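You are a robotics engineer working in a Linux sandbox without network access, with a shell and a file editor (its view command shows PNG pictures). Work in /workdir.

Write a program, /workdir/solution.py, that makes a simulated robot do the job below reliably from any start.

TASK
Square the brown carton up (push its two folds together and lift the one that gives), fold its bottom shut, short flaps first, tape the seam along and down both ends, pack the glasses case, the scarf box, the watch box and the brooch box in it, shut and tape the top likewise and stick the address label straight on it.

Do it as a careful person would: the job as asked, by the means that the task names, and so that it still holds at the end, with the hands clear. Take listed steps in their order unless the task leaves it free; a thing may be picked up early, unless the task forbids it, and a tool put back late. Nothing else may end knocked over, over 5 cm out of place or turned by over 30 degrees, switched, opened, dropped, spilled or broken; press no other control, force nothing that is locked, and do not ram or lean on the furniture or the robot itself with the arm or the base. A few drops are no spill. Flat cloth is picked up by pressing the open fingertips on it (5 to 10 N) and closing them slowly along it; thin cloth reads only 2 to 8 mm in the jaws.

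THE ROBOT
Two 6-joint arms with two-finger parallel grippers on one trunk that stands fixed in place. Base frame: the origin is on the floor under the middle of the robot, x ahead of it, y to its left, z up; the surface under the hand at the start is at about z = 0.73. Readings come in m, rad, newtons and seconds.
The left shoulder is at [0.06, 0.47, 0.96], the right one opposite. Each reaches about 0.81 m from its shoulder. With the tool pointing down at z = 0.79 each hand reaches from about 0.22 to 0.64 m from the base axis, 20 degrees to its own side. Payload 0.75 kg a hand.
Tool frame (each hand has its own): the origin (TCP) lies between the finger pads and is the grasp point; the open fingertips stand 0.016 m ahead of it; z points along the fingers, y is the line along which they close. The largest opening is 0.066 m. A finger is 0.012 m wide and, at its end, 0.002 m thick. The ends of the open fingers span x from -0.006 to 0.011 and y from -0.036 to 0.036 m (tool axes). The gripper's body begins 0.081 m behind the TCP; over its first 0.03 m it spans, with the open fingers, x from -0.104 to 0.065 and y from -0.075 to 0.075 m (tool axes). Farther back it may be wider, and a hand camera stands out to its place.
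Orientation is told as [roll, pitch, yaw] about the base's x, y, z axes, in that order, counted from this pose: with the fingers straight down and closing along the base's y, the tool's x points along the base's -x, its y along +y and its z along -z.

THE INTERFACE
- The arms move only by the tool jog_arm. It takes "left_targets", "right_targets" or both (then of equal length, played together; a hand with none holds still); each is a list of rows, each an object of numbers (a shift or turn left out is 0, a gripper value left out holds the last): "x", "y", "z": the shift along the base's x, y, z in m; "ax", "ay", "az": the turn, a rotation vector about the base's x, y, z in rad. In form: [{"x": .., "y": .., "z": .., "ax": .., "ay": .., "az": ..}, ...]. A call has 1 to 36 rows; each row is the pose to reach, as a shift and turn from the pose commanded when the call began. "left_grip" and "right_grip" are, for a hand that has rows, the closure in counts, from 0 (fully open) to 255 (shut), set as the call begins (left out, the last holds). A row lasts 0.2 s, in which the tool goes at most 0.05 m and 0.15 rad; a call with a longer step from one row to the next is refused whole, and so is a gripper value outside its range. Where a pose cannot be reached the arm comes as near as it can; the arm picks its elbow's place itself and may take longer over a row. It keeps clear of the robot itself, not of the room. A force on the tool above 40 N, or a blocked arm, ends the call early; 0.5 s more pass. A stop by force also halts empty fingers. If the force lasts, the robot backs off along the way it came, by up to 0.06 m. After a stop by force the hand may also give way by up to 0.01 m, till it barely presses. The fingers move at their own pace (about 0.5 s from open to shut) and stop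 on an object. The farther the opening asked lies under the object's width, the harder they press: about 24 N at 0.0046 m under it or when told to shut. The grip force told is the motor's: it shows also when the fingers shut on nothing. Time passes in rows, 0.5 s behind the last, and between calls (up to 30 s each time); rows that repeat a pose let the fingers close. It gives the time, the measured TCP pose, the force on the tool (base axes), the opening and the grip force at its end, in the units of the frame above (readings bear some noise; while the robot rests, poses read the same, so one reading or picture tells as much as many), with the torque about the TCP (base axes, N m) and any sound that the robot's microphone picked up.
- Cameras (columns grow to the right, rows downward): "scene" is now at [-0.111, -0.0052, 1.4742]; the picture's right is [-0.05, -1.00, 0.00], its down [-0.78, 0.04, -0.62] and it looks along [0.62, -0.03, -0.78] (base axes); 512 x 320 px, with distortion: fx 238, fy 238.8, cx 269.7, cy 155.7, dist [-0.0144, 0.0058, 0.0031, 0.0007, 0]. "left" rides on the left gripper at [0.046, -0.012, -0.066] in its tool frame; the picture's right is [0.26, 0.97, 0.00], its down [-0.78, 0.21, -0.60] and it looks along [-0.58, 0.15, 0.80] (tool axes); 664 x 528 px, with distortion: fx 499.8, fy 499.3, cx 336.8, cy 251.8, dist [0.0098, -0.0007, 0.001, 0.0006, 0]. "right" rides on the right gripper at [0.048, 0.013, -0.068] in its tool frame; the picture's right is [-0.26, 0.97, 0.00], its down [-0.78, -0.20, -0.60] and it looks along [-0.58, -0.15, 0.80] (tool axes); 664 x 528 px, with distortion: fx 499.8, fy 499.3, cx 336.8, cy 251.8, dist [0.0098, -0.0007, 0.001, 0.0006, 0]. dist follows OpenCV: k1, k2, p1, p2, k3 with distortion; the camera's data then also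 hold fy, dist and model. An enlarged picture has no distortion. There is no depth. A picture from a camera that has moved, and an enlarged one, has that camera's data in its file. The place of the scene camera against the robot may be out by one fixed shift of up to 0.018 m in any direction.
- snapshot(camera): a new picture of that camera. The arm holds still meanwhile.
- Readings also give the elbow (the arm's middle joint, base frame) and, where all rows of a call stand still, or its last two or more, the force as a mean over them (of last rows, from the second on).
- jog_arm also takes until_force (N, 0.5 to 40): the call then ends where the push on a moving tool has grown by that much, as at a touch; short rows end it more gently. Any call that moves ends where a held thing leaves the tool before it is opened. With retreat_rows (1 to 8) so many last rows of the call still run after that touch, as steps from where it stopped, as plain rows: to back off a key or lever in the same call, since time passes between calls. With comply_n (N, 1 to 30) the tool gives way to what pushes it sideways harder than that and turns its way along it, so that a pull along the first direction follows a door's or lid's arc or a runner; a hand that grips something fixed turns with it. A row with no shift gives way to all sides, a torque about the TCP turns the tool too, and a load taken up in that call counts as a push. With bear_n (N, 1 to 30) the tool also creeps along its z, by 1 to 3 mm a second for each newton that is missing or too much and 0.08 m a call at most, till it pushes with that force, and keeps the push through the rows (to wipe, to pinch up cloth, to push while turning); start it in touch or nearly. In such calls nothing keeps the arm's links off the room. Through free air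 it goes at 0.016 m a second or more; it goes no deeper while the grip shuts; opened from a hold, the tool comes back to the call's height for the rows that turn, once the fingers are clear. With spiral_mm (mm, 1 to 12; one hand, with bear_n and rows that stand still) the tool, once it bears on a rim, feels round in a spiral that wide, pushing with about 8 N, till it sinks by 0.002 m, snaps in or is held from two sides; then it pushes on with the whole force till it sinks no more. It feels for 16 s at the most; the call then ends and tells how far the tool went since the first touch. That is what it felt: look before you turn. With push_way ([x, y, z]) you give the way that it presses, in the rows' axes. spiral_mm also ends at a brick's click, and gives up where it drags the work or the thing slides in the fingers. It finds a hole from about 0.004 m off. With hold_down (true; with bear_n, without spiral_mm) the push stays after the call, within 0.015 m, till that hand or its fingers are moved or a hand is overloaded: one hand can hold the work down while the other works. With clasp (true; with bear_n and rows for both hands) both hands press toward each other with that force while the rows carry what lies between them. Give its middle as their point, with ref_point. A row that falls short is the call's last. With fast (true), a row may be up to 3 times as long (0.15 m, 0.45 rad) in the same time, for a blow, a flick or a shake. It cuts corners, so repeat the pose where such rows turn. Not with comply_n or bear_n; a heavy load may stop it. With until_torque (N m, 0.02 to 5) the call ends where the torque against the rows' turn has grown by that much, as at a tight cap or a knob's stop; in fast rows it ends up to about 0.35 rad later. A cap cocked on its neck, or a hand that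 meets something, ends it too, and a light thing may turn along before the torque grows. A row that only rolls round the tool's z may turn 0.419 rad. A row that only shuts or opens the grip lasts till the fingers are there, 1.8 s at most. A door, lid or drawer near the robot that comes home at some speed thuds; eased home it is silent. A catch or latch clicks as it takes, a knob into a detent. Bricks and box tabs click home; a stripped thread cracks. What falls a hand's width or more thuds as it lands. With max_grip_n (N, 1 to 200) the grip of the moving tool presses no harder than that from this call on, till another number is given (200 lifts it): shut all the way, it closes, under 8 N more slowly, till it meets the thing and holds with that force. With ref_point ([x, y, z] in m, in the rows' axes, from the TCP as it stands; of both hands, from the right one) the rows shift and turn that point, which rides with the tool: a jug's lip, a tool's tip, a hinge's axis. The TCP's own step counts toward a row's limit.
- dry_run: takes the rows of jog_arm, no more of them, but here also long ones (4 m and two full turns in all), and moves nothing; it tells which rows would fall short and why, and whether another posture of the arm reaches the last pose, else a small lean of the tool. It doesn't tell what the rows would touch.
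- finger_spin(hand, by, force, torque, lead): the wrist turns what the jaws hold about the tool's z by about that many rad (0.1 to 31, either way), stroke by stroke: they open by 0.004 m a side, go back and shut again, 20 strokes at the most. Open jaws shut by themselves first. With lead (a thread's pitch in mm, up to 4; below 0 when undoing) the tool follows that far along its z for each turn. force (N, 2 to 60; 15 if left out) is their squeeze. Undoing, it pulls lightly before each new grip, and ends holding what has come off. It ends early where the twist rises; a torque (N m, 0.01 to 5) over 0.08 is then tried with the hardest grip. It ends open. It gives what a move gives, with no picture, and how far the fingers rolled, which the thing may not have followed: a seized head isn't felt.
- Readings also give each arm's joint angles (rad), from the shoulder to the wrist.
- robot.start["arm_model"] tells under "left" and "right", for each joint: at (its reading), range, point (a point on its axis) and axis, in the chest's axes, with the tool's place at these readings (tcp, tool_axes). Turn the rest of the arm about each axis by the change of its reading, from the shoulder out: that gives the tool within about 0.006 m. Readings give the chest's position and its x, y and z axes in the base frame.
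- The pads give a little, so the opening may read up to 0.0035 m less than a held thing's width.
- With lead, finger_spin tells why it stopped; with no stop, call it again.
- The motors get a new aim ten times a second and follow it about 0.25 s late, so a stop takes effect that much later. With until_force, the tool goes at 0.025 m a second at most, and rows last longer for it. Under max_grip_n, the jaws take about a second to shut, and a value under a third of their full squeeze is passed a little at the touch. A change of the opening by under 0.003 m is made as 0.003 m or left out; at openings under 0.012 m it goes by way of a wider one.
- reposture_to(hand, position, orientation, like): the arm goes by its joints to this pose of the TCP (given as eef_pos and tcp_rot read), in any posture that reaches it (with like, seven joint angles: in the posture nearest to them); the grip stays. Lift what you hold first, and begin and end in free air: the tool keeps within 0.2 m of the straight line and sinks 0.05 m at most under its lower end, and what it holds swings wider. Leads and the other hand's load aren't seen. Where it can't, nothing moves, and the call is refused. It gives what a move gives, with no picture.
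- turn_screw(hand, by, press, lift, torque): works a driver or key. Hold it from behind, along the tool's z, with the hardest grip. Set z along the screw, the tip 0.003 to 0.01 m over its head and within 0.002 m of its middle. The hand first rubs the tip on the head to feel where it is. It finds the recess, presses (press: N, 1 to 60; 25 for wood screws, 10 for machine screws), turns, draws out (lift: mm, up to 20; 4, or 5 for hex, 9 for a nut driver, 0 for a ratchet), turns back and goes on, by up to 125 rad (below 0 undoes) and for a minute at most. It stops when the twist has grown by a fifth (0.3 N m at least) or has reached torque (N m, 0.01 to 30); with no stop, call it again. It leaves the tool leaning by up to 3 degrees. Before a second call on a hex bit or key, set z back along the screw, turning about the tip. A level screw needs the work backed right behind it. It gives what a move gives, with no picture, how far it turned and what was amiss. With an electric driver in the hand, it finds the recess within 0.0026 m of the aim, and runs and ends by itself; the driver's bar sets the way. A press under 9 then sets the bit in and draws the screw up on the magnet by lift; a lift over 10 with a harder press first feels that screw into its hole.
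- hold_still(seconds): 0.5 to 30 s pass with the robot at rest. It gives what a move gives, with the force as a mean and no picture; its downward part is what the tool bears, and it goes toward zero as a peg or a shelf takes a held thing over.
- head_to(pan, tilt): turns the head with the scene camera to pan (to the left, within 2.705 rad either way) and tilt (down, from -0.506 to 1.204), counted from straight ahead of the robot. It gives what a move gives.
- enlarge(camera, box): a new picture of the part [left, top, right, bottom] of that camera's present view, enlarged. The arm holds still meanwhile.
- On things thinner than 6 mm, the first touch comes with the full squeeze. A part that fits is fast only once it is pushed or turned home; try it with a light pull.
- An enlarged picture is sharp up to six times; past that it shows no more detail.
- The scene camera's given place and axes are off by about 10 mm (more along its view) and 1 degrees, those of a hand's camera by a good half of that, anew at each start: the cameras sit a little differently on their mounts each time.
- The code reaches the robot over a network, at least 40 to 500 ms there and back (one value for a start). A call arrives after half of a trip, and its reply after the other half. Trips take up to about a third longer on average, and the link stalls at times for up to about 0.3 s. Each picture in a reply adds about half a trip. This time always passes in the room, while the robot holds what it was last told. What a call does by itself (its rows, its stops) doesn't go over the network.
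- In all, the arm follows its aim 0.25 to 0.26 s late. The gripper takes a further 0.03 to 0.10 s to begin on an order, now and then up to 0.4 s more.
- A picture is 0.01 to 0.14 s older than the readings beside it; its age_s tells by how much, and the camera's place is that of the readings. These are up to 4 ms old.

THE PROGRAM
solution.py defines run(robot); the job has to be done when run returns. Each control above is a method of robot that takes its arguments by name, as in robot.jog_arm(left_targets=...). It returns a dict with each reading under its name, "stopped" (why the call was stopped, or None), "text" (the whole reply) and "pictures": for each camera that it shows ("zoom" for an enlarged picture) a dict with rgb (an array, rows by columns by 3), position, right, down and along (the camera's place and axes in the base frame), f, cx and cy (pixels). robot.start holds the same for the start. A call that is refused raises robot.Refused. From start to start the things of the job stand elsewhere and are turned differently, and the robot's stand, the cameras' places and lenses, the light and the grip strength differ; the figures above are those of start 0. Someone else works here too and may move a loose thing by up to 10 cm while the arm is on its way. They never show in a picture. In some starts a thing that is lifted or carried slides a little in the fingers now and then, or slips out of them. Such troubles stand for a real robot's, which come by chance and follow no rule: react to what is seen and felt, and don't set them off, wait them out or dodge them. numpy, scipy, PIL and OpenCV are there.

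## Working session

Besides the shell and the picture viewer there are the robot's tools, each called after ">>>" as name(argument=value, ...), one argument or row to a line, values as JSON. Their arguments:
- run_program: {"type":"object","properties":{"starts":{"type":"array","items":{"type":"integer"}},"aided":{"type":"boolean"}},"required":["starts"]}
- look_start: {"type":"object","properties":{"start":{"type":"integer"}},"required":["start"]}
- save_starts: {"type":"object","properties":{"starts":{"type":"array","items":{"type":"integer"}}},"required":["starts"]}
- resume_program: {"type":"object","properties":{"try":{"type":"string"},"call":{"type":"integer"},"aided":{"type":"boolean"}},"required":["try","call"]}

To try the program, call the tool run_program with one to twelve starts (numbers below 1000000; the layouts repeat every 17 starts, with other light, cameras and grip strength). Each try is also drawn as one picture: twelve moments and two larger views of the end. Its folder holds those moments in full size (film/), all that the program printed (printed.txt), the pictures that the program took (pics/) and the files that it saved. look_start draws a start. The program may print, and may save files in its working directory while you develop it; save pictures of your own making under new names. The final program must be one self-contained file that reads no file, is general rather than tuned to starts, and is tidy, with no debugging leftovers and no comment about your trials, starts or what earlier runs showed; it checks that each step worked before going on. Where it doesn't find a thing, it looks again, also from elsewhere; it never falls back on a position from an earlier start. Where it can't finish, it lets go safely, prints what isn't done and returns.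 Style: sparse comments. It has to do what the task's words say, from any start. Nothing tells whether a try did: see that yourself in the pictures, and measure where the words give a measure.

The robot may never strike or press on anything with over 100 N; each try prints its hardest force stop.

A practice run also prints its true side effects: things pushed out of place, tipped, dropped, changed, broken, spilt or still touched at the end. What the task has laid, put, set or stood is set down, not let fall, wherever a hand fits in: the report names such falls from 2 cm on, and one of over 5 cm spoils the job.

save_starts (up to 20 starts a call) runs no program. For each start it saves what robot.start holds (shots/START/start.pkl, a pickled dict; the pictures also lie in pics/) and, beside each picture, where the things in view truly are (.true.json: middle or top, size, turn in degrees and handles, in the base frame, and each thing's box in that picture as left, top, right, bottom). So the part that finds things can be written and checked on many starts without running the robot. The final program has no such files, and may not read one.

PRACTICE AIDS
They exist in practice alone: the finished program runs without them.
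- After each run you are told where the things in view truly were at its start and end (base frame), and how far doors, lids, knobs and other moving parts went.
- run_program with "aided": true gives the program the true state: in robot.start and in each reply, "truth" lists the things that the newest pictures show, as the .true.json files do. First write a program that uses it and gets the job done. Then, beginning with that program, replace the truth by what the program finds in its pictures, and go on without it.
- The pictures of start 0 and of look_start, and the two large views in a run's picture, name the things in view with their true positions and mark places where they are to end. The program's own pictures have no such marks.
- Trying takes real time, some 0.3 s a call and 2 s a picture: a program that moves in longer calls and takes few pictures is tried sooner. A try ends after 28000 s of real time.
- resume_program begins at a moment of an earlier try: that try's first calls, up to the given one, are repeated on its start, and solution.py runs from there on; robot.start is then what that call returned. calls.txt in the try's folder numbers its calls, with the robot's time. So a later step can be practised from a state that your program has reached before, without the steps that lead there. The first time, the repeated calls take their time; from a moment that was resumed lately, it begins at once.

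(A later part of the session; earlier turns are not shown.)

```bash
cd /workdir && cat src/40_seeing.py && cat src/45_things.py
```

```text
# Seeing: a thing is a set of convex parts, and it is where their outline covers most of its colour

# log(red / green) and log(blue / green), counted from those of the table
TINTS = {"table": (0, 0), "carton": (0.1, -0.12), "tape": (0.31, -0.68), "red": (0.9, 0.1), "white": (-0.13, 0.21),
         "glasses case": (-0.86, 0.18), "scarf box": (0.02, -0.69), "watch box": (-0.36, 0.61), "brooch box": (0.19, 0.28)}


def tint(rgb):
    r, g, b = np.moveaxis(np.log(rgb.astype(np.float32) + 4), -1, 0)
    return np.stack([r - g, b - g, np.maximum(np.maximum(r, g), b)], -1)


def table_tint(views):
    """The table is the palest of the large warm areas."""
    grid = plane(vec(0.3, -0.6, TABLE), X * 0.006, Y * 0.006, 65, 170)
    t = np.vstack([tint(v.sample(grid)[v.sees(grid)]) for v in views])
    t = t[(abs(t[:, 0] - 0.18) < 0.2) & (abs(t[:, 0] - t[:, 1] - 0.5) < 0.3) & (t[:, 2] > 4.3)]
    warmth = t[:, 0] - t[:, 1]
    mode = np.percentile(warmth, 25)
    for _ in range(6):
        near = abs(warmth - mode) < 0.07
        mode = np.median(warmth[near])
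    return np.median(t[near], 0)


def card_mix(rig, view):
    """The mix of the two tints that grain and shade change least, so that it tells card from table."""
    t = tint(cv2.GaussianBlur(view.rgb, (0, 0), 0.7)) - rig.table_tint[view.name]
    return cv2.GaussianBlur(t[..., 0] + 0.45 * t[..., 1], (0, 0), 1).astype(np.float32)


def card_contrast(rig, view):
    """The mix of the flat carton, which is the only large thing of its colour."""
    mix = view.sample(plane(vec(0.3, -0.42, TABLE), X * 0.004, Y * 0.004, 70, 100), card_mix(rig, view))
    return np.clip(np.median(np.r_[0.05, mix[(mix > 0.03) & (mix < 0.1)]]), 0.04, 0.075)


def evidence(rig, view, colours, against=None):
    """For each pixel: 1 for these colours, -1 for those against them and 0 for the rest, the robot and the floor."""
    if view.shares is None:
        t = tint(cv2.GaussianBlur(view.rgb, (0, 0), 0.7)) - rig.table_tint[view.name]
        d = np.linalg.norm(t[:, :, None, :2] - vec(list(TINTS.values())).astype(np.float32), axis=-1)
        shares = np.exp((d.min(-1, keepdims=True) - d) / 0.04)
        shares /= shares.sum(-1, keepdims=True)
        card = 0.5 + 0.5 * np.tanh((card_mix(rig, view) / rig.contrast - 0.54) / 0.2)
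        shares[..., :2] = shares[..., :2].sum(-1, keepdims=True) * np.dstack([1 - card, card])
        grey = (d[..., list(TINTS).index("white")] < 0.25) & (t[..., 2] < -0.6)
        dark = cv2.dilate((grey | (t[..., 2] < -1.5)).astype(np.uint8), np.ones((3, 3), np.uint8))
        view.shares = dict(zip(TINTS, np.moveaxis(shares * (1 - dark[..., None]), -1, 0)))
        for pale in ("table", "white"):
            view.shares[pale] *= np.clip((t[..., 2] + 0.8) / 0.25, 0, 1)
    against = [c for c in TINTS if c not in colours] if against is None else against
    found = sum(view.shares[c] for c in colours) - sum(view.shares[c] for c in against)
    if "carton" in colours:
        x = np.linspace(rig.edge + 0.002, rig.edge - 0.15, 2)
        found[outline(view, [vec([(a, b, TABLE) for a in x for b in (-0.7, 0.4)])]) > 0] = 0
    return found.astype(np.float32)


def outline(view, parts):
    mask = np.zeros(view.rgb.shape[:2], np.uint8)
    uv = np.round(view.pixel(np.vstack(parts)) * 16).astype(np.int32)
    for points in np.split(uv, np.cumsum([len(p) for p in parts])[:-1]):
        cv2.fillConvexPoly(mask, cv2.convexHull(points), 1, shift=4)
    return mask


def fit(layers, start, spread, rounds=18, stay=0.0):
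    """Layers are (view, evidence, shape). Gives the shapes' parameters that cover most evidence."""
    def worth(x):
        parts = {shape: shape(x) for _, _, shape in layers}
        total = 0.0
        for view, found, shape in layers:
            total += cv2.sumElems(cv2.copyTo(found, outline(view, parts[shape])))[0] * view.weight
        return total - stay * (((x - start) / spread) ** 2).sum()

    start, spread, rng = vec(start), vec(spread), np.random.default_rng(0)
    mean, scatter = start, np.eye(len(start))
    weights = np.log(12.5 / np.arange(1, 13)) / np.log(12.5 / np.arange(1, 13)).sum()
    for _ in range(rounds):
        steps = rng.standard_normal((20 + len(start), len(start))) @ np.linalg.cholesky(scatter).T
        steps = np.vstack([steps, -steps])
        best = steps[np.argsort([-worth(mean + s * spread) for s in steps])[:12]]
        mean, scatter = mean + weights @ best * spread, 0.35 * scatter + 0.65 * (best.T * weights) @ best
    return mean


def likeness(view, found, parts):
    """How well an outline and the evidence agree, from 0 to 1, and which share of the outline is in view."""
    inside = outline(view, parts)
    reach = 2 * int(np.sqrt(inside.sum()) * 0.08 + 2) + 1
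    ring = cv2.dilate(inside, np.ones((reach, reach), np.uint8)) > inside
    hit, miss, spill = found[inside > 0].clip(0).sum(), -found[inside > 0].clip(None, 0).sum(), found[ring].clip(0).sum()
    return hit / (hit + miss + spill + 1), (hit + miss) / (inside.sum() + 1) * view.sees(np.vstack(parts), 0).mean()


def edge_match(view, found, parts):
    """Which share of an outline has the colour just inside and not just outside, and which share of it can be judged."""
    pixels = view.focal[0] / norm(np.vstack(parts).mean(0) - view.place)
    inside = outline(view, parts)
    depth = (cv2.distanceTransform(inside, cv2.DIST_L2, 3) - cv2.distanceTransform(1 - inside, cv2.DIST_L2, 3)) / pixels
    votes = (found * np.sign(depth))[(abs(depth) > 0.003) & (abs(depth) < 0.012)]
    return votes.clip(0).sum() / (abs(votes).sum() + 1), abs(votes).sum() / (len(votes) + 1) * view.sees(np.vstack(parts), 0).mean()


def patches(view, found, height, least):
    """The middles, at this height, of the patches of a colour that are at least so many square metres large."""
    mask = cv2.morphologyEx((found > 0.3).astype(np.uint8), cv2.MORPH_OPEN, np.ones((3, 3), np.uint8))
    _, _, stats, middles = cv2.connectedComponentsWithStats(mask)
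    out = []
    for area, uv in sorted(zip(stats[1:, 4], middles[1:].tolist()), reverse=True):
        ray = view.axes @ np.r_[(uv - view.middle) / view.focal, 1]
        depth = (height - view.place[2]) / ray[2]
        if depth > 0 and area * (depth / view.focal[0]) ** 2 > least:
            out.append(view.place + ray * depth)
    return out


def prism(corners, *offsets):
    return np.vstack([vec(corners) + o for o in offsets])


def slab(middle, yaw, length, width, low, high):
    corners = [middle[:2] + (heading(yaw) * a * length + heading(yaw + np.pi / 2) * b * width)[:2] / 2 for a in (-1, 1) for b in (-1, 1)]
    return prism(np.c_[corners, np.zeros(4)], Z * low, Z * high)


def table_edge(rig, view):
    """How near the table comes, as far as it is seen."""
    grid = plane(vec(0.15, -0.55, TABLE), X * 0.002, Y * 0.01, 130, 100)
    bright = tint(view.rgb)[..., 2] - rig.table_tint[view.name][2] > -0.45
    bare = view.sample(grid, evidence(rig, view, ["table"]) * bright) > 0.3
    share = (bare & view.sees(grid)).sum(1) / np.maximum(view.sees(grid).sum(1), 1)
    return 0.15 + 0.002 * np.argmax(share > 0.3)


# The things of the job

LONG, SHORT, WALL, FLAP, BOARD = 0.24, 0.17, 0.101, 0.085, 0.0035
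SIZES = {"glasses case": (0.145, 0.05, 0.036), "scarf box": (0.125, 0.052, 0.03),
         "watch box": (0.066, 0.054, 0.04), "brooch box": (0.05, 0.05, 0.028), "address label": (0.114, 0.076, 0.075)}
ITEMS = list(SIZES)[:4]
CARTON = "carton", "flaps"
FLAT, SQUARE = rad(2), rad(90)
CORNERS = vec([(a, b, c) for a in (-1, 1) for b in (-1, 1) for c in (-1, 1)])
RING = vec([heading(a) for a in np.arange(24) * np.pi / 12])


def rounded(half, radius):
    return np.vstack([CORNERS * (half - radius * cut) for cut in (*(1 - np.eye(3)), *(0.3 + 0.7 * np.eye(3)))])


class Sleeve:
    """The carton lying on its front wall: that wall's middle, the bearing of its left fold and how far it is opened."""

    name = "carton"

    def __init__(self, middle, yaw, angle):
        self.middle, self.yaw, self.angle = vec(middle[0], middle[1], TABLE), yaw, angle
        self.left, self.axis = heading(yaw), heading(yaw - np.pi / 2)
        self.rise = SHORT * (Z * np.sin(angle) - self.left * np.cos(angle))
        self.centre = self.middle + self.rise / 2 + Z * BOARD

    def parts(self):
        low = [self.middle + self.left * s * (LONG / 2 + BOARD * np.sin(self.angle)) for s in (-1, 1)]
        return [prism(low + [p + self.rise + Z * 2 * BOARD for p in low], *[self.axis * s * (WALL / 2 + FLAP) for s in (-1, 1)])]

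    def blocks(self):
        half = (LONG + abs(self.rise @ self.left)) / 2 + BOARD
        return dict.fromkeys(CARTON, block(self.centre, self.yaw, half, WALL / 2 + FLAP, TABLE + self.rise[2] + 2 * BOARD))

    def skin(self):
        """Points on its end walls and along its upper ridge."""
        return vec([self.middle + self.left * a * LONG / 2 + self.rise * t + self.axis * s * (WALL / 2 + FLAP) + Z * BOARD
                    for s in np.linspace(-1, 1, 10) for a, t in [(a, t) for a in (-1, 1) for t in (0, 0.2, 0.4, 0.7, 1)] + [(0, 0), (0, 1)]])


class Box:
    """The carton standing with an end up: middle, bearing of its long side and height of its rim.

    Its flaps, ahead, left, behind and right, are bent inward by so many degrees."""

    name = "carton"

    def __init__(self, middle, yaw, rim, flaps=(0, 0, 0, 0)):
        self.middle, self.yaw, self.rim, self.flaps = vec(middle[0], middle[1], 0), yaw, rim, vec(flaps)
        self.along, self.across = heading(yaw), heading(yaw + np.pi / 2)

    def at(self, along, across, up=0.0):
        return self.middle + self.along * along + self.across * across + Z * (self.rim + up)

    def near_yaw(self, yaw):
        halves = int(round((yaw - self.yaw) / np.pi))
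        return Box(self.middle, self.yaw + halves * np.pi, self.rim, np.roll(self.flaps, 2 * halves))

    def bent(self, short, long):
        return Box(self.middle, self.yaw, self.rim, (short, long, short, long))

    def folded(self, angles):
        return Box(self.middle, self.yaw, self.rim, [angles.get(k, a) for k, a in enumerate(self.flaps)])

    def parts(self):
        parts = [slab(self.middle, self.yaw, LONG + 2 * BOARD, SHORT + 2 * BOARD, TABLE, self.rim)]
        for k, a in enumerate(rad(self.flaps)):
            out, side = heading(self.yaw + k * np.pi / 2), heading(self.yaw + (k + 1) * np.pi / 2)
            depth, width = ((LONG, SHORT), (SHORT, LONG))[k % 2]
            hinge = self.at(0, 0, 0.004 * (k % 2 - 1)) + out * depth / 2
            edge = prism([hinge + side * s * (width / 2 - 0.002) for s in (-1, 1)], 0, BOARD * (out * np.cos(a) + Z * np.sin(a)))
            parts.append(prism(edge, 0, FLAP * (Z * np.cos(a) - out * np.sin(a))))
        return parts

    def blocks(self):
        a = rad(self.flaps)
        tops, out = FLAP * np.cos(np.clip(a, -1, np.pi / 2)) + 0.005, FLAP * np.sin(np.clip(-a, 0, 1)) + 0.005
        return {"carton": block(self.middle, self.yaw, LONG / 2 + out[::2].max(), SHORT / 2 + 0.005, self.rim + tops.max()),
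                "flaps": block(self.middle, self.yaw, LONG / 2 + 0.005, SHORT / 2 + out[1::2].max(), self.rim + tops[1::2].max())}


class Item:
    """A thing that lies on the table with its long side along yaw; for the label, on its feeder."""

    def __init__(self, name, middle, yaw, size=None):
        self.name, self.middle, self.yaw, self.size = name, vec(middle[0], middle[1], TABLE), yaw, size or SIZES[name]
        self.length, self.width, self.height = self.size
        self.period = np.pi / 2 if self.length == self.width else np.pi

    def moved(self, middle, yaw):
        return Item(self.name, middle, yaw, self.size)

    def skin(self):
        spots = vec([(u * self.length / 2, v * self.width / 2, 0.01) for u in np.linspace(-1, 1, 9) for v in (-1, 0, 1)])
        return self.middle + spots @ rz(self.yaw).T

    def parts(self, grow=0.0):
        half = vec(self.length, self.width, self.height * (self.name in ITEMS)) / 2 + grow
        points = rounded(half, 0.012) if self.name == "glasses case" else CORNERS * half
        return [self.middle + Z * (self.height - half[2] + grow) + points @ rz(self.yaw).T]

    def block(self, grow=0.0):
        return block(self.middle, self.yaw, self.length / 2 + grow, self.width / 2 + grow, TABLE + self.height + grow)

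    def blocks(self):
        if self.name in ITEMS:
            return {self.name: self.block()}
        return {self.name: self.block(0.004), "feeder": block(self.middle + heading(self.yaw) * 0.026, self.yaw, 0.06, 0.06, TABLE + self.height)}


# The tape gun's axes: u from handle to roller, v toward the roll, w along the roller; its origin is in the roller.

ROLLER = 0.0125
GUN_ROLL = prism(vec(-0.106, 0.061, 0) + 0.052 * RING, Z * 0.0245, -Z * 0.0245)
GUN_ROLLER = prism(ROLLER * RING[::2], Z * 0.024, -Z * 0.024)
GUN_STRIP = np.vstack([GUN_ROLLER, prism([(-0.105, 0.009, 0)], Z * 0.024, -Z * 0.024)])
GUN_HUB = vec(-0.106, 0.061, 0.024) + 0.0365 * RING
GUN_CORE = vec(-0.106, 0.061, 0.024) + 0.046 * RING
GUN_HANDLE = vec(-0.231, 0.037, 0) + rounded(vec(0.064, 0.011, 0.016), 0.004)


class Gun:
    """The tape gun lying on its side plate or, flipped, with that plate up."""

    name = "tape gun"

    def __init__(self, middle, yaw, flipped=False):
        self.middle, self.yaw, self.flipped = vec(middle[0], middle[1], TABLE + 0.029 - 0.003 * flipped), yaw, flipped

    def at(self, points):
        return self.middle + (points - vec(-0.17, 0.045, 0)) @ (rz(self.yaw) @ rx(np.pi * self.flipped)).T

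    def parts(self, *which):
        return [self.at(p) for p in which or (GUN_ROLL, GUN_HANDLE)]

    def blocks(self):
        return {name: block(self.at(vec(u, v, 0)), self.yaw + a * (-1) ** self.flipped, du, dv, TABLE + top) for name, u, v, a, du, dv, top in
                (("roll", -0.106, 0.061, 0, 0.053, 0.036, 0.058), ("roll's sides", -0.106, 0.061, 0, 0.036, 0.053, 0.058),
                 ("nose", -0.03, 0.022, -0.5, 0.05, 0.022, 0.058), ("handle", -0.231, 0.037, 0, 0.064, 0.012, 0.046))}


def carton_evidence(rig, view):
    """Card in full sun is too bright for the camera's red, and is then no sign of the table."""
    found, rgb = evidence(rig, view, ["carton"], ["table", "white"]), cv2.GaussianBlur(view.rgb, (0, 0), 1.5)
    glare = (rgb[..., 0] > 234) & (tint(rgb)[..., 1] < rig.table_tint[view.name][1] - 0.06)
    found[glare & (found < -0.2)] = 0.2
    return found


def spot_sleeve(rig, view, angles, demand=(0.84, 0.3)):
    """Fits the lying carton, flat or beginning at these angles, and takes the best fit."""
    def build(x):
        return Sleeve(x, x[2], max(x[3], FLAT) if angle > FLAT else FLAT)

    found, best, score = carton_evidence(rig, view), None, demand[0]
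    for angle in angles:
        for p in patches(view, found, TABLE + SHORT / 2 * np.sin(angle), 0.015)[:1]:
            sleeve = build(fit([(view, found, lambda x: build(x).parts())],
                               (p[0], p[1] + SHORT / 2 * np.cos(angle), np.pi / 2, angle), (0.02, 0.02, 0.25, 0.25), 26))
            match, seen = edge_match(view, found, sleeve.parts())
            if match > score and seen > demand[1]:
                best, score = sleeve, match + 0.01
        if score > 0.975:
            break
    return best


def spot_box(rig, view, guess, free, demand=(0.84, 0.3)):
    """Fits the carton's place and the free flaps, first near the guess and then farther off."""
    def build(x):
        flaps = guess.flaps.copy()
        flaps[free] = x[3:]
        return Box(x, x[2], guess.rim, flaps)

    def shape(x):
        return build(x).parts()

    found, x = carton_evidence(rig, view), np.r_[guess.middle[:2], guess.yaw, guess.flaps[free]]
    for reach in (0.008, 0.03, 0.008):
        x = fit([(view, found, shape)], x, np.r_[reach, reach, reach * 6, np.full(len(free), 8)], 18 + 2 * len(free), stay=8)
        if min(edge_match(view, found, shape(x)) - vec(demand)) > 0:
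            return build(x)
    return None


def item_evidence(rig, view, name):
    """The item's colour, with the print on it filled in. The standing carton may hide some of it."""
    if name in ITEMS:
        found = evidence(rig, view, [name], ["table", "carton", "white"]) - 0.3 * evidence(rig, view, set(ITEMS) - {name}, [])
        box = rig.things.get("carton")
        if isinstance(box, Box) and ((np.vstack(box.parts()) - view.place) @ view.axes[:, 2]).min() > 0.02:
            found[(outline(view, box.parts()) > 0) & (found < 0)] = 0
    else:
        bright = tint(view.rgb)[..., 2] > rig.table_tint[view.name][2] - 0.25
        found = np.where((evidence(rig, view, ["white"]) > 0) & bright, 1, -1).astype(np.float32)
    size = 2 * int(0.004 * view.focal[0] / (view.place[2] - TABLE)) + 3
    own = (found > 0.3).astype(np.uint8)
    return np.where(cv2.morphologyEx(own, cv2.MORPH_CLOSE, np.ones((size, size), np.uint8)) > own, np.float32(1), found)


def fit_item(view, found, guess, reach=0.005, stay=0.0):
    """The item, how well it fits and how much of it is seen, and by how much its size seems off."""
    def shape(x):
        return guess.moved(x, x[2]).parts(x[3])

    x = fit([(view, found, shape)], (*guess.middle[:2], guess.yaw, 0), (reach, reach, 24 * reach, 0.001), stay=stay)
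    return guess.moved(x, x[2]), likeness(view, found, shape(x)), abs(x[3]) * (1 if guess.name in ITEMS else 0.45)


def spot_item(rig, view, name):
    """Finds the best fit among the patches of the item's colour; failing a good one, also for the item on its side."""
    found, (length, width, height) = item_evidence(rig, view, name), SIZES[name]
    best, score = None, 0.8
    for size in [(length, width, height), (length, height, width)][:1 + (name in ITEMS)]:
        for p in patches(view, found, TABLE + size[2] * (0.7 if name in ITEMS else 1), length * width * 0.3)[:6]:
            guess = max((Item(name, p, a, size) for a in np.arange(-8, 8) * np.pi / 16),
                        key=lambda i: (found * outline(view, i.parts())).sum())
            item, (alike, seen), misfit = fit_item(view, found, guess)
            middle = outline(view, [slab(item.middle, item.yaw, 0.02, 0.02, TABLE + size[2], TABLE + size[2])]) > 0
            solid = name != "glasses case" or (middle.any() and found[middle].mean() > 0.7)
            if solid and seen > 0.6 and misfit < 0.003 and alike - 20 * misfit > score:
                best, score = item.moved(item.middle, wrap(item.yaw, np.pi)), alike - 20 * misfit
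        if score > 0.91:
            break
        score += 0.03
    return best


def spot_gun(rig, view, guess=None):
    """Fits the gun where it is guessed, or with its hub and handle on two red patches."""
    layers = [(view, evidence(rig, view, ["red", "tape"]), lambda x: Gun(x, x[2]).parts()),
              (view, evidence(rig, view, ["red"]), lambda x: Gun(x, x[2]).parts(GUN_HUB, GUN_HANDLE))]
    reds = patches(view, layers[1][1], TABLE + 0.045, 0.001)[:4]
    starts = [(*(a + b)[:2] / 2, bearing(a - b) - 0.19) for a in reds for b in reds if 0.08 < norm(a - b) < 0.17]
    for start in ([(*guess.middle[:2], guess.yaw)] if guess else []) + starts:
        x = fit(layers, start, (0.006, 0.006, 0.06))
        if min(min(likeness(v, found, shape(x)) - vec(0.8, 0.3)) for v, found, shape in layers) > 0:
            return Gun(x, x[2])
    return None


def spot_flipped_gun(rig, view):
    """The grey plate hides most of the hub, so the search begins at the handle."""
    def worth(x):
        return sum((found * outline(view, shape(x))).sum() for _, found, shape in layers)

    red = cv2.morphologyEx(evidence(rig, view, ["red"], ["table", "carton", "tape"]), cv2.MORPH_CLOSE, np.ones((5, 5), np.uint8))
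    layers = [(view, evidence(rig, view, ["red", "tape"], ["table"]), lambda x: Gun(x, x[2], True).parts()),
              (view, red, lambda x: Gun(x, x[2], True).parts(GUN_HUB * (1, 1, -1), GUN_HANDLE))]
    starts = [np.r_[(p + heading(a) * 0.07)[:2], a] for p in patches(view, red, TABLE + 0.03, 0.0012)[:4] for a in np.arange(32) * np.pi / 16]
    for start in sorted(starts, key=worth)[:-4:-1]:
        x = fit(layers, start, (0.008, 0.008, 0.1))
        scores = [likeness(view, red, Gun(x, x[2], True).parts(part)) for part in (GUN_HANDLE, GUN_HUB * (1, 1, -1))]
        print("flipped", x, vec(scores).ravel())  #dev
        if (vec(scores) > ((0.85, 0.4), (0.6, 0.08))).all():
            return Gun(x, x[2], True)
    return None


def spot_clutter(rig, view, known):
    """Blocks round whatever else is on the table. What reaches the back in the picture is upright, and stands on its near edge."""
    rest = 1 - cv2.dilate(outline(view, known), np.ones((7, 7), np.uint8))
    bare = evidence(rig, view, ["table", "carton"]) > 0.2
    grid = plane(vec(rig.edge + 0.02, -0.56, TABLE + 0.008), X * 0.004, Y * 0.004, 145, 280)
    taken = (view.sample(grid, (rest * ~bare).astype(np.uint8)) > 0) & view.sees(grid)
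    taken = cv2.morphologyEx(taken.astype(np.uint8), cv2.MORPH_OPEN, np.ones((3, 3), np.uint8))
    blocks = {}
    for k, contour in enumerate(cv2.findContours(taken, cv2.RETR_EXTERNAL, cv2.CHAIN_APPROX_NONE)[0]):
        rows = contour[:, 0, 1]
        tall = rows.max() == len(taken) - 1
        if tall:
            foot = contour[rows < rows.min() + 22]
            contour = np.vstack([foot, foot + np.int32((0, 30))])
        (col, row), (width, depth), angle = cv2.minAreaRect(contour)
        if width * depth > 60:
            blocks[f"clutter {k}"] = block(grid[0, 0] + 0.004 * vec(row, col, 0), -rad(angle), depth * 0.002, width * 0.002,
                                           TABLE + (0.26 if tall else 0.028))
    return blocks


def keep(rig, thing):
    rig.blocks.update(thing.blocks())
    rig.things[thing.name] = thing
    return thing


def find_carton(rig, spot, point, times, free):
    """A carton that is out of square or half hidden fits less well, so each further look asks a little less."""
    demands = itertools.chain([(0.84, 0.3), (0.81, 0.3) if free else (0.74, 0.18), (0.78, 0.3)], itertools.repeat((0.74, 0.25)))
    return keep(rig, rig.search("carton", lambda view: spot(view, next(demands)), point, times, free))


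def find_sleeve(rig, point, angles, free=()):
    return find_carton(rig, lambda view, demand: spot_sleeve(rig, view, angles, demand), point, 2.6, free)


def find_box(rig, guess, flaps=(), free=()):
    return find_carton(rig, lambda view, demand: spot_box(rig, view, guess, list(flaps), demand), guess.at(0, 0, -0.03), 2.4, free)


def find_item(rig, name, point=vec(0.43, 0.13, TABLE), free=()):
    rough = rig.search(name, lambda view: spot_item(rig, view, name), point, 3, free)
    return keep(rig, spot_item(rig, rig.zoom(rough.middle + Z * rough.height, 6), name) or rough)


def find_gun(rig, point=vec(0.45, -0.55, TABLE), free=()):
    return keep(rig, rig.search("tape gun", lambda view: spot_gun(rig, view), point, 3.2, free))


def review_items(rig):
    """Brings the places of the items that still lie on the table up to date, as far as they are in view."""
    view = rig.zoom(vec(0.45, 0.1, TABLE), 2.8)
    for name in set(ITEMS) & set(rig.things):
        keep(rig, spot_item(rig, view, name) or rig.things[name])


def apart(a, b):
    """How far a thing's outline has moved."""
    return norm(a.middle - b.middle) + 0.08 * abs(wrap(a.yaw - b.yaw, np.pi))


def approach(thing, hover, find, within=0.006):
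    """Brings the hands over a thing and looks again, until it is still where they are."""
    hover(thing)
    for _ in range(4):
        before, thing = thing, find(thing)
        hover(thing)
        if apart(before, thing) < within:
            return thing
    raise Failed("the thing does not stay where it is seen")


def take_stock(rig):
    """Calibrates the arms and cameras, and finds everything on the table."""
    views, spots = [], None
    for shift in (0, 0.12):
        views += survey(rig, shift)
        spots = calibrate(rig, views)
        if spots is not None:
            break
    else:
        raise Failed("the cameras do not agree on what they see")
    rig.table_tint = {name: table_tint([v for v in views if v.name == name]) for name in rig.askew}
    view = rig.zoom(vec(0.45, -0.02, TABLE), 1.7)
    rig.contrast = card_contrast(rig, view)
    rig.edge = table_edge(rig, view)
    sleeve = find_sleeve(rig, vec(0.43, -0.22, TABLE), (FLAT, SQUARE), HANDS)
    things = [rig.search(name, lambda v: spot_item(rig, v, name), vec(0.45 if name in ITEMS else 0.68, 0.13, TABLE), 2.8, HANDS)
              for name in SIZES]
    logo = block(sleeve.middle - sleeve.left * SHORT, sleeve.yaw, 0.075, 0.03, TABLE + 0.0135)
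    level(rig, views + [view], spots, [logo] + [t.block() for t in things])
    things = [keep(rig, t) for t in things] + [find_sleeve(rig, sleeve.centre, (FLAT, SQUARE), HANDS), find_gun(rig, free=HANDS)]
    feeder = rig.blocks["feeder"]
    known = [p for t in things for p in t.parts()] + things[-1].parts(GUN_STRIP) + [slab(feeder, feeder[2], 0.125, 0.125, TABLE, feeder[5])]
    rig.blocks.update(spot_clutter(rig, view, known))
    rig.blocks["back"] = block((rig.edge + 1.68, 0), 0, 1, 3, 2)
    del rig.blocks["unseen"]
```

```bash
cd /workdir && cat dev/vis.py dev/step.py dev/job.py dev/tab3.py; cat src/90_job.py
```

```text
import sys; sys.path.insert(0,'/workdir/dev')
from env import *
import env
def data(k): return pickle.load(open(f'/workdir/data/{k}.pkl','rb'))
def sheet(ims,cols,w,path='/workdir/v/a.png'):
    ims=[cv2.resize(i,(w,int(i.shape[0]*w/i.shape[1])),interpolation=cv2.INTER_AREA) for i in ims]
    ims=[i if i.ndim==3 else np.dstack([i]*3) for i in ims]
    h=max(i.shape[0] for i in ims); out=np.zeros((h*-(-len(ims)//cols),w*cols,3),np.uint8)
    for n,i in enumerate(ims): out[n//cols*h:n//cols*h+i.shape[0],n%cols*w:n%cols*w+w]=i
    cv2.imwrite(path,out[...,::-1])
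import json
def saved(run,mark=0):
    """rig as saved at the n-th mark of a run (following resumes is up to the caller)"""
    d=sorted(glob.glob(f'/workdir/runs/{run}*'))[0]; L=[l for l in open((glob.glob(d+'/**/log.txt',recursive=True)+[d+'/printed.txt'])[0]) if l.startswith('MARK')][mark]; t=float(L.split('t=')[1])
    k=int(d.split('start')[1])
    f=sorted(glob.glob(f'/workdir/state/{t}_*.pkl'),key=os.path.getmtime)[-1]
    r=Rig.__new__(Rig); r.contrast=0.046; r.__dict__.update(pickle.load(open(f,'rb'))[0]); return r
def pic(rig,run,name):
    d=sorted(glob.glob(f'/workdir/runs/{run}*'))[0]; j=json.load(open(f'{d}/pics/{name}.json')); j['rgb']=cv2.imread(f'{d}/pics/{name}.png')[...,::-1]
    if 'position' not in j: print(j.keys())
    c=name.split('_')[1]; return rig.corrected('scene' if c=='zoom' else c,j)
def overlay(view,found,parts):
    im=view.rgb.copy(); cv2.drawContours(im,cv2.findContours(outline(view,parts),cv2.RETR_LIST,cv2.CHAIN_APPROX_NONE)[0],-1,(0,255,0),1)
    e=np.dstack([np.uint8(127+127*found)]*3); cv2.drawContours(e,cv2.findContours(outline(view,parts),cv2.RETR_LIST,cv2.CHAIN_APPROX_NONE)[0],-1,(0,255,0),1); return [im,e]
def marks(run):
    d=sorted(glob.glob(f'/workdir/runs/{run}*'))[0]
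    return [(l.split()[1],int(l.split('call ')[1].split()[0])) for l in open(d+'/log.txt') if l.startswith('MARK')]
def zoom_before(run,call,back=0):
    """name of the last enlarged picture up to that call (whole runs only)"""
    d=sorted(glob.glob(f'/workdir/runs/{run}*'))[0]
    n=sum(1 for l in open(d+'/calls.txt') if 'enlarge' in l and int(l.split()[0])<=call)
    return os.path.basename(sorted(glob.glob(d+'/pics/*zoom.png'),key=lambda f:int(os.path.basename(f).split('_')[0]))[n-1-back])[:-4]
def bare(run):
    """an uncalibrated rig with the colours of a run that saved no state"""
    r=Rig.__new__(Rig); r.askew={c:np.zeros(6) for c in HANDS+('scene',)}; r.rise=np.zeros(3); r.edge=.2; r.things={}; r.blocks={}; r.contrast=.05
    d=sorted(glob.glob(f'/workdir/runs/{run}*'))[0]
    z=[os.path.basename(f)[:-4] for f in sorted(glob.glob(d+'/pics/*zoom.png'),key=lambda f:int(os.path.basename(f).split('_')[0]))]
    r.table_tint={'scene':table_tint([pic(r,run,n) for n in z[:2]])}
    v=pic(r,run,z[2]); r.contrast=card_contrast(r,v); r.edge=table_edge(r,v); r.zooms=z; return r
from env import *
import env
def wall(tp,pitch=20,lean=.15,push=3.1,depths=(0.01,0.018,0.026,0.034,DEPTH)):
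    rig=tp.rig; print('VARIANT',pitch,lean,push,'grip',rig.now['right_grip_force'])
    tp.lean=lean
    tp.come_to((-END - 0.022, 0.012, pitch), (-END - 0.022, -0.01, pitch))
    tp.correct(X * 0.005)
    for depth in depths:
        tp.bear(-END, -depth, pitch, push, 0)
        gshow(tp, "wall"); print('      q',rig.joints('right'),'F',vec(rig.now['right_force']),'lag',((rig.aim['right'][0]-rig.pose('right')[0])@rz(tp.box.yaw)*1000).round())
    tp.roll((-END - 0.015, -DEPTH + 0.005, pitch), (-END - 0.03, 0.02, pitch), (-END - 0.035, 0.06, 45), speed=0.012)
def again(tp):
    rig=tp.rig; put_gun_back(rig); fetch_gun(rig); tp.rock=tp.lean=0; tp.arrive()
    tp.come_to((0.05, 0.06), (-0.09, 0.06), (-END-0.016,0.05),(-END-0.016,0.014)); tp.look()
def run(robot):
    rig=begin(robot); rig.verbose=0
    tp=Taping(rig,False); tp.aside=.002; tp.see_rock()
    for k,v in enumerate([{},dict(push=2.2),dict(lean=0.0),dict(lean=.3),dict(pitch=12)]):
        if k: again(tp)
        try: wall(tp,**v)
        except Failed as e: print('failed',e); rig.resync('right'); rig.shift('right',Z*.08-X*.02)
from env import *
import env,traceback
VERBOSE=0
def run(robot,upto=99,stage=None):
    rig=begin(robot); rig.verbose=VERBOSE; rig.showfit=0; rig.blocks.update(ROOM)
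    if stage is not None: rig.stage=stage
    for i,(name,step) in enumerate(env.STEPS[:upto]):
        if i<getattr(rig,'stage',0): continue
        t=time.process_time()
        if not attempt(rig,step): print('FAILED',name); return
        rig.stage=i+1; mark(rig,f'{i}:{name.replace(" ","_")} cpu {time.process_time()-t:.0f}')
import re,sys,glob
num=lambda s:[int(float(x)) for x in s.split()]
for f in sorted(sum([glob.glob(f'/workdir/runs/{r}*/log.txt') for r in sys.argv[1:]],[])):
    t=open(f).read()
    for seg in t.split('MARK off')[1:]:
        seg=seg.split('MARK')[0]; o=[]
        for m in re.finditer(r'(pre|wall) w([\d.]+) n \[([^\]]*)\] rock (\S+) (?:TRUE \[([^\]]*)\] err \[([^\]]*)\] axis \[([^\]]*)\])?',seg):
            if m[5]: T,E,A=num(m[5]),num(m[6]),num(m[7]); o.append(f'{m[1][0]} r{float(m[4]):+.0f} y{T[1]:+3d} z{T[2]:+3d} d{E[1]:+3d} a{A[0]:+3d},{A[1]:+d}')
        c=re.findall(r'cells \[([^\]]*)\]',seg)
        print(f.split('/')[3][4:],m[2],' | '.join(o),''.join('#' if float(x)>.1 else '.' for x in c[-1].split()) if c else '')


# The job. Each step begins by looking, so that it can be done again after a hitch.


def stand(rig):
    review_items(rig)
    if isinstance(rig.things["carton"], Sleeve):
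        square_up(rig)
        stand_on_top(rig, rig.things["carton"], free_place(rig, 0.41, -0.18, 90, HIGH_RIM).middle)


def swing_bottom(rig):
    rig.park("left")
    slide(rig, rig.things["carton"].near_yaw(rad(125)), free_place(rig, 0.4, -0.17, 158, HIGH_RIM, play=0.015), (0, 1))


def swing_top(rig):
    rig.park("left")
    slide(rig, rig.things["carton"].near_yaw(0), free_place(rig, 0.42, -0.155, -22, LOW_RIM, play=0.015), (-1, 0))


def seal(rig, packed):
    box = rig.things["carton"].near_yaw(0)
    held = box.flaps.min() > 80 and seam_taped(rig, find_box(rig, box, free=HANDS)).sum() > 3
    if not held:
        fold_long_flaps(rig, packed)
    tape_seam(rig, not held)
    rig.park(*HANDS)
    rig.note("taped", 3)


def turn_up(rig):
    review_items(rig)
    if rig.things["carton"].rim > LOW_RIM:
        turn_over(rig, rig.things["carton"].near_yaw(0), free_place(rig, 0.42, -0.21, -5, LOW_RIM))


STEPS = [("find the things", take_stock),
         ("square the carton up", square_up),
         ("stand it on its top", stand),
         ("fold the bottom's short flaps", lambda rig: fold_short_flaps(rig, False)),
         ("turn it for taping", swing_bottom),
         ("shut and tape the bottom", lambda rig: seal(rig, False)),
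         ("turn it upright", turn_up),
         ("spread the top's long flaps", splay_long_flaps),
         ("pack the four things", pack),
         ("turn it for taping", swing_top),
         ("fold the top's short flaps", lambda rig: fold_short_flaps(rig, True)),
         ("shut and tape the top", lambda rig: seal(rig, True)),
         ("stick the label on", stick_label)]


def make_safe(rig):
    """Lays the tape gun back, lets go of the rest and parks the hands."""
    for _ in range(3):
        if rig.gun and holding(rig, "right"):
            with contextlib.suppress(Failed):
                rig.resync("right")
                rig.shift("right", Z * (0.05 if rig.aim["right"][0][2] < 1.15 else -0.05), speed=0.015)
            with contextlib.suppress(Failed):
                put_gun_back(rig)
    rig.gun = None
    for hand in HANDS[::-1]:
        with contextlib.suppress(Failed):
            rig.withdraw(hand)


def attempt(rig, step):
    for _ in range(3):
        try:
            step(rig)
            return True
        except (Failed, rig.robot.Refused) as trouble:
            print("Trouble:", trouble)
            print([f"{f.name}:{f.lineno}" for f in __import__("traceback").extract_tb(trouble.__traceback__)[1:]])  #dev
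            rig.note("trouble")
            make_safe(rig)
    return False


def run(robot):
    rig = Rig(robot)
    for n, (_, step) in enumerate(STEPS):
        if not attempt(rig, step):
            print("Not done:", "; ".join(name for name, _ in STEPS[n:]))
            return
    print("The carton is packed, taped and labelled.")
```

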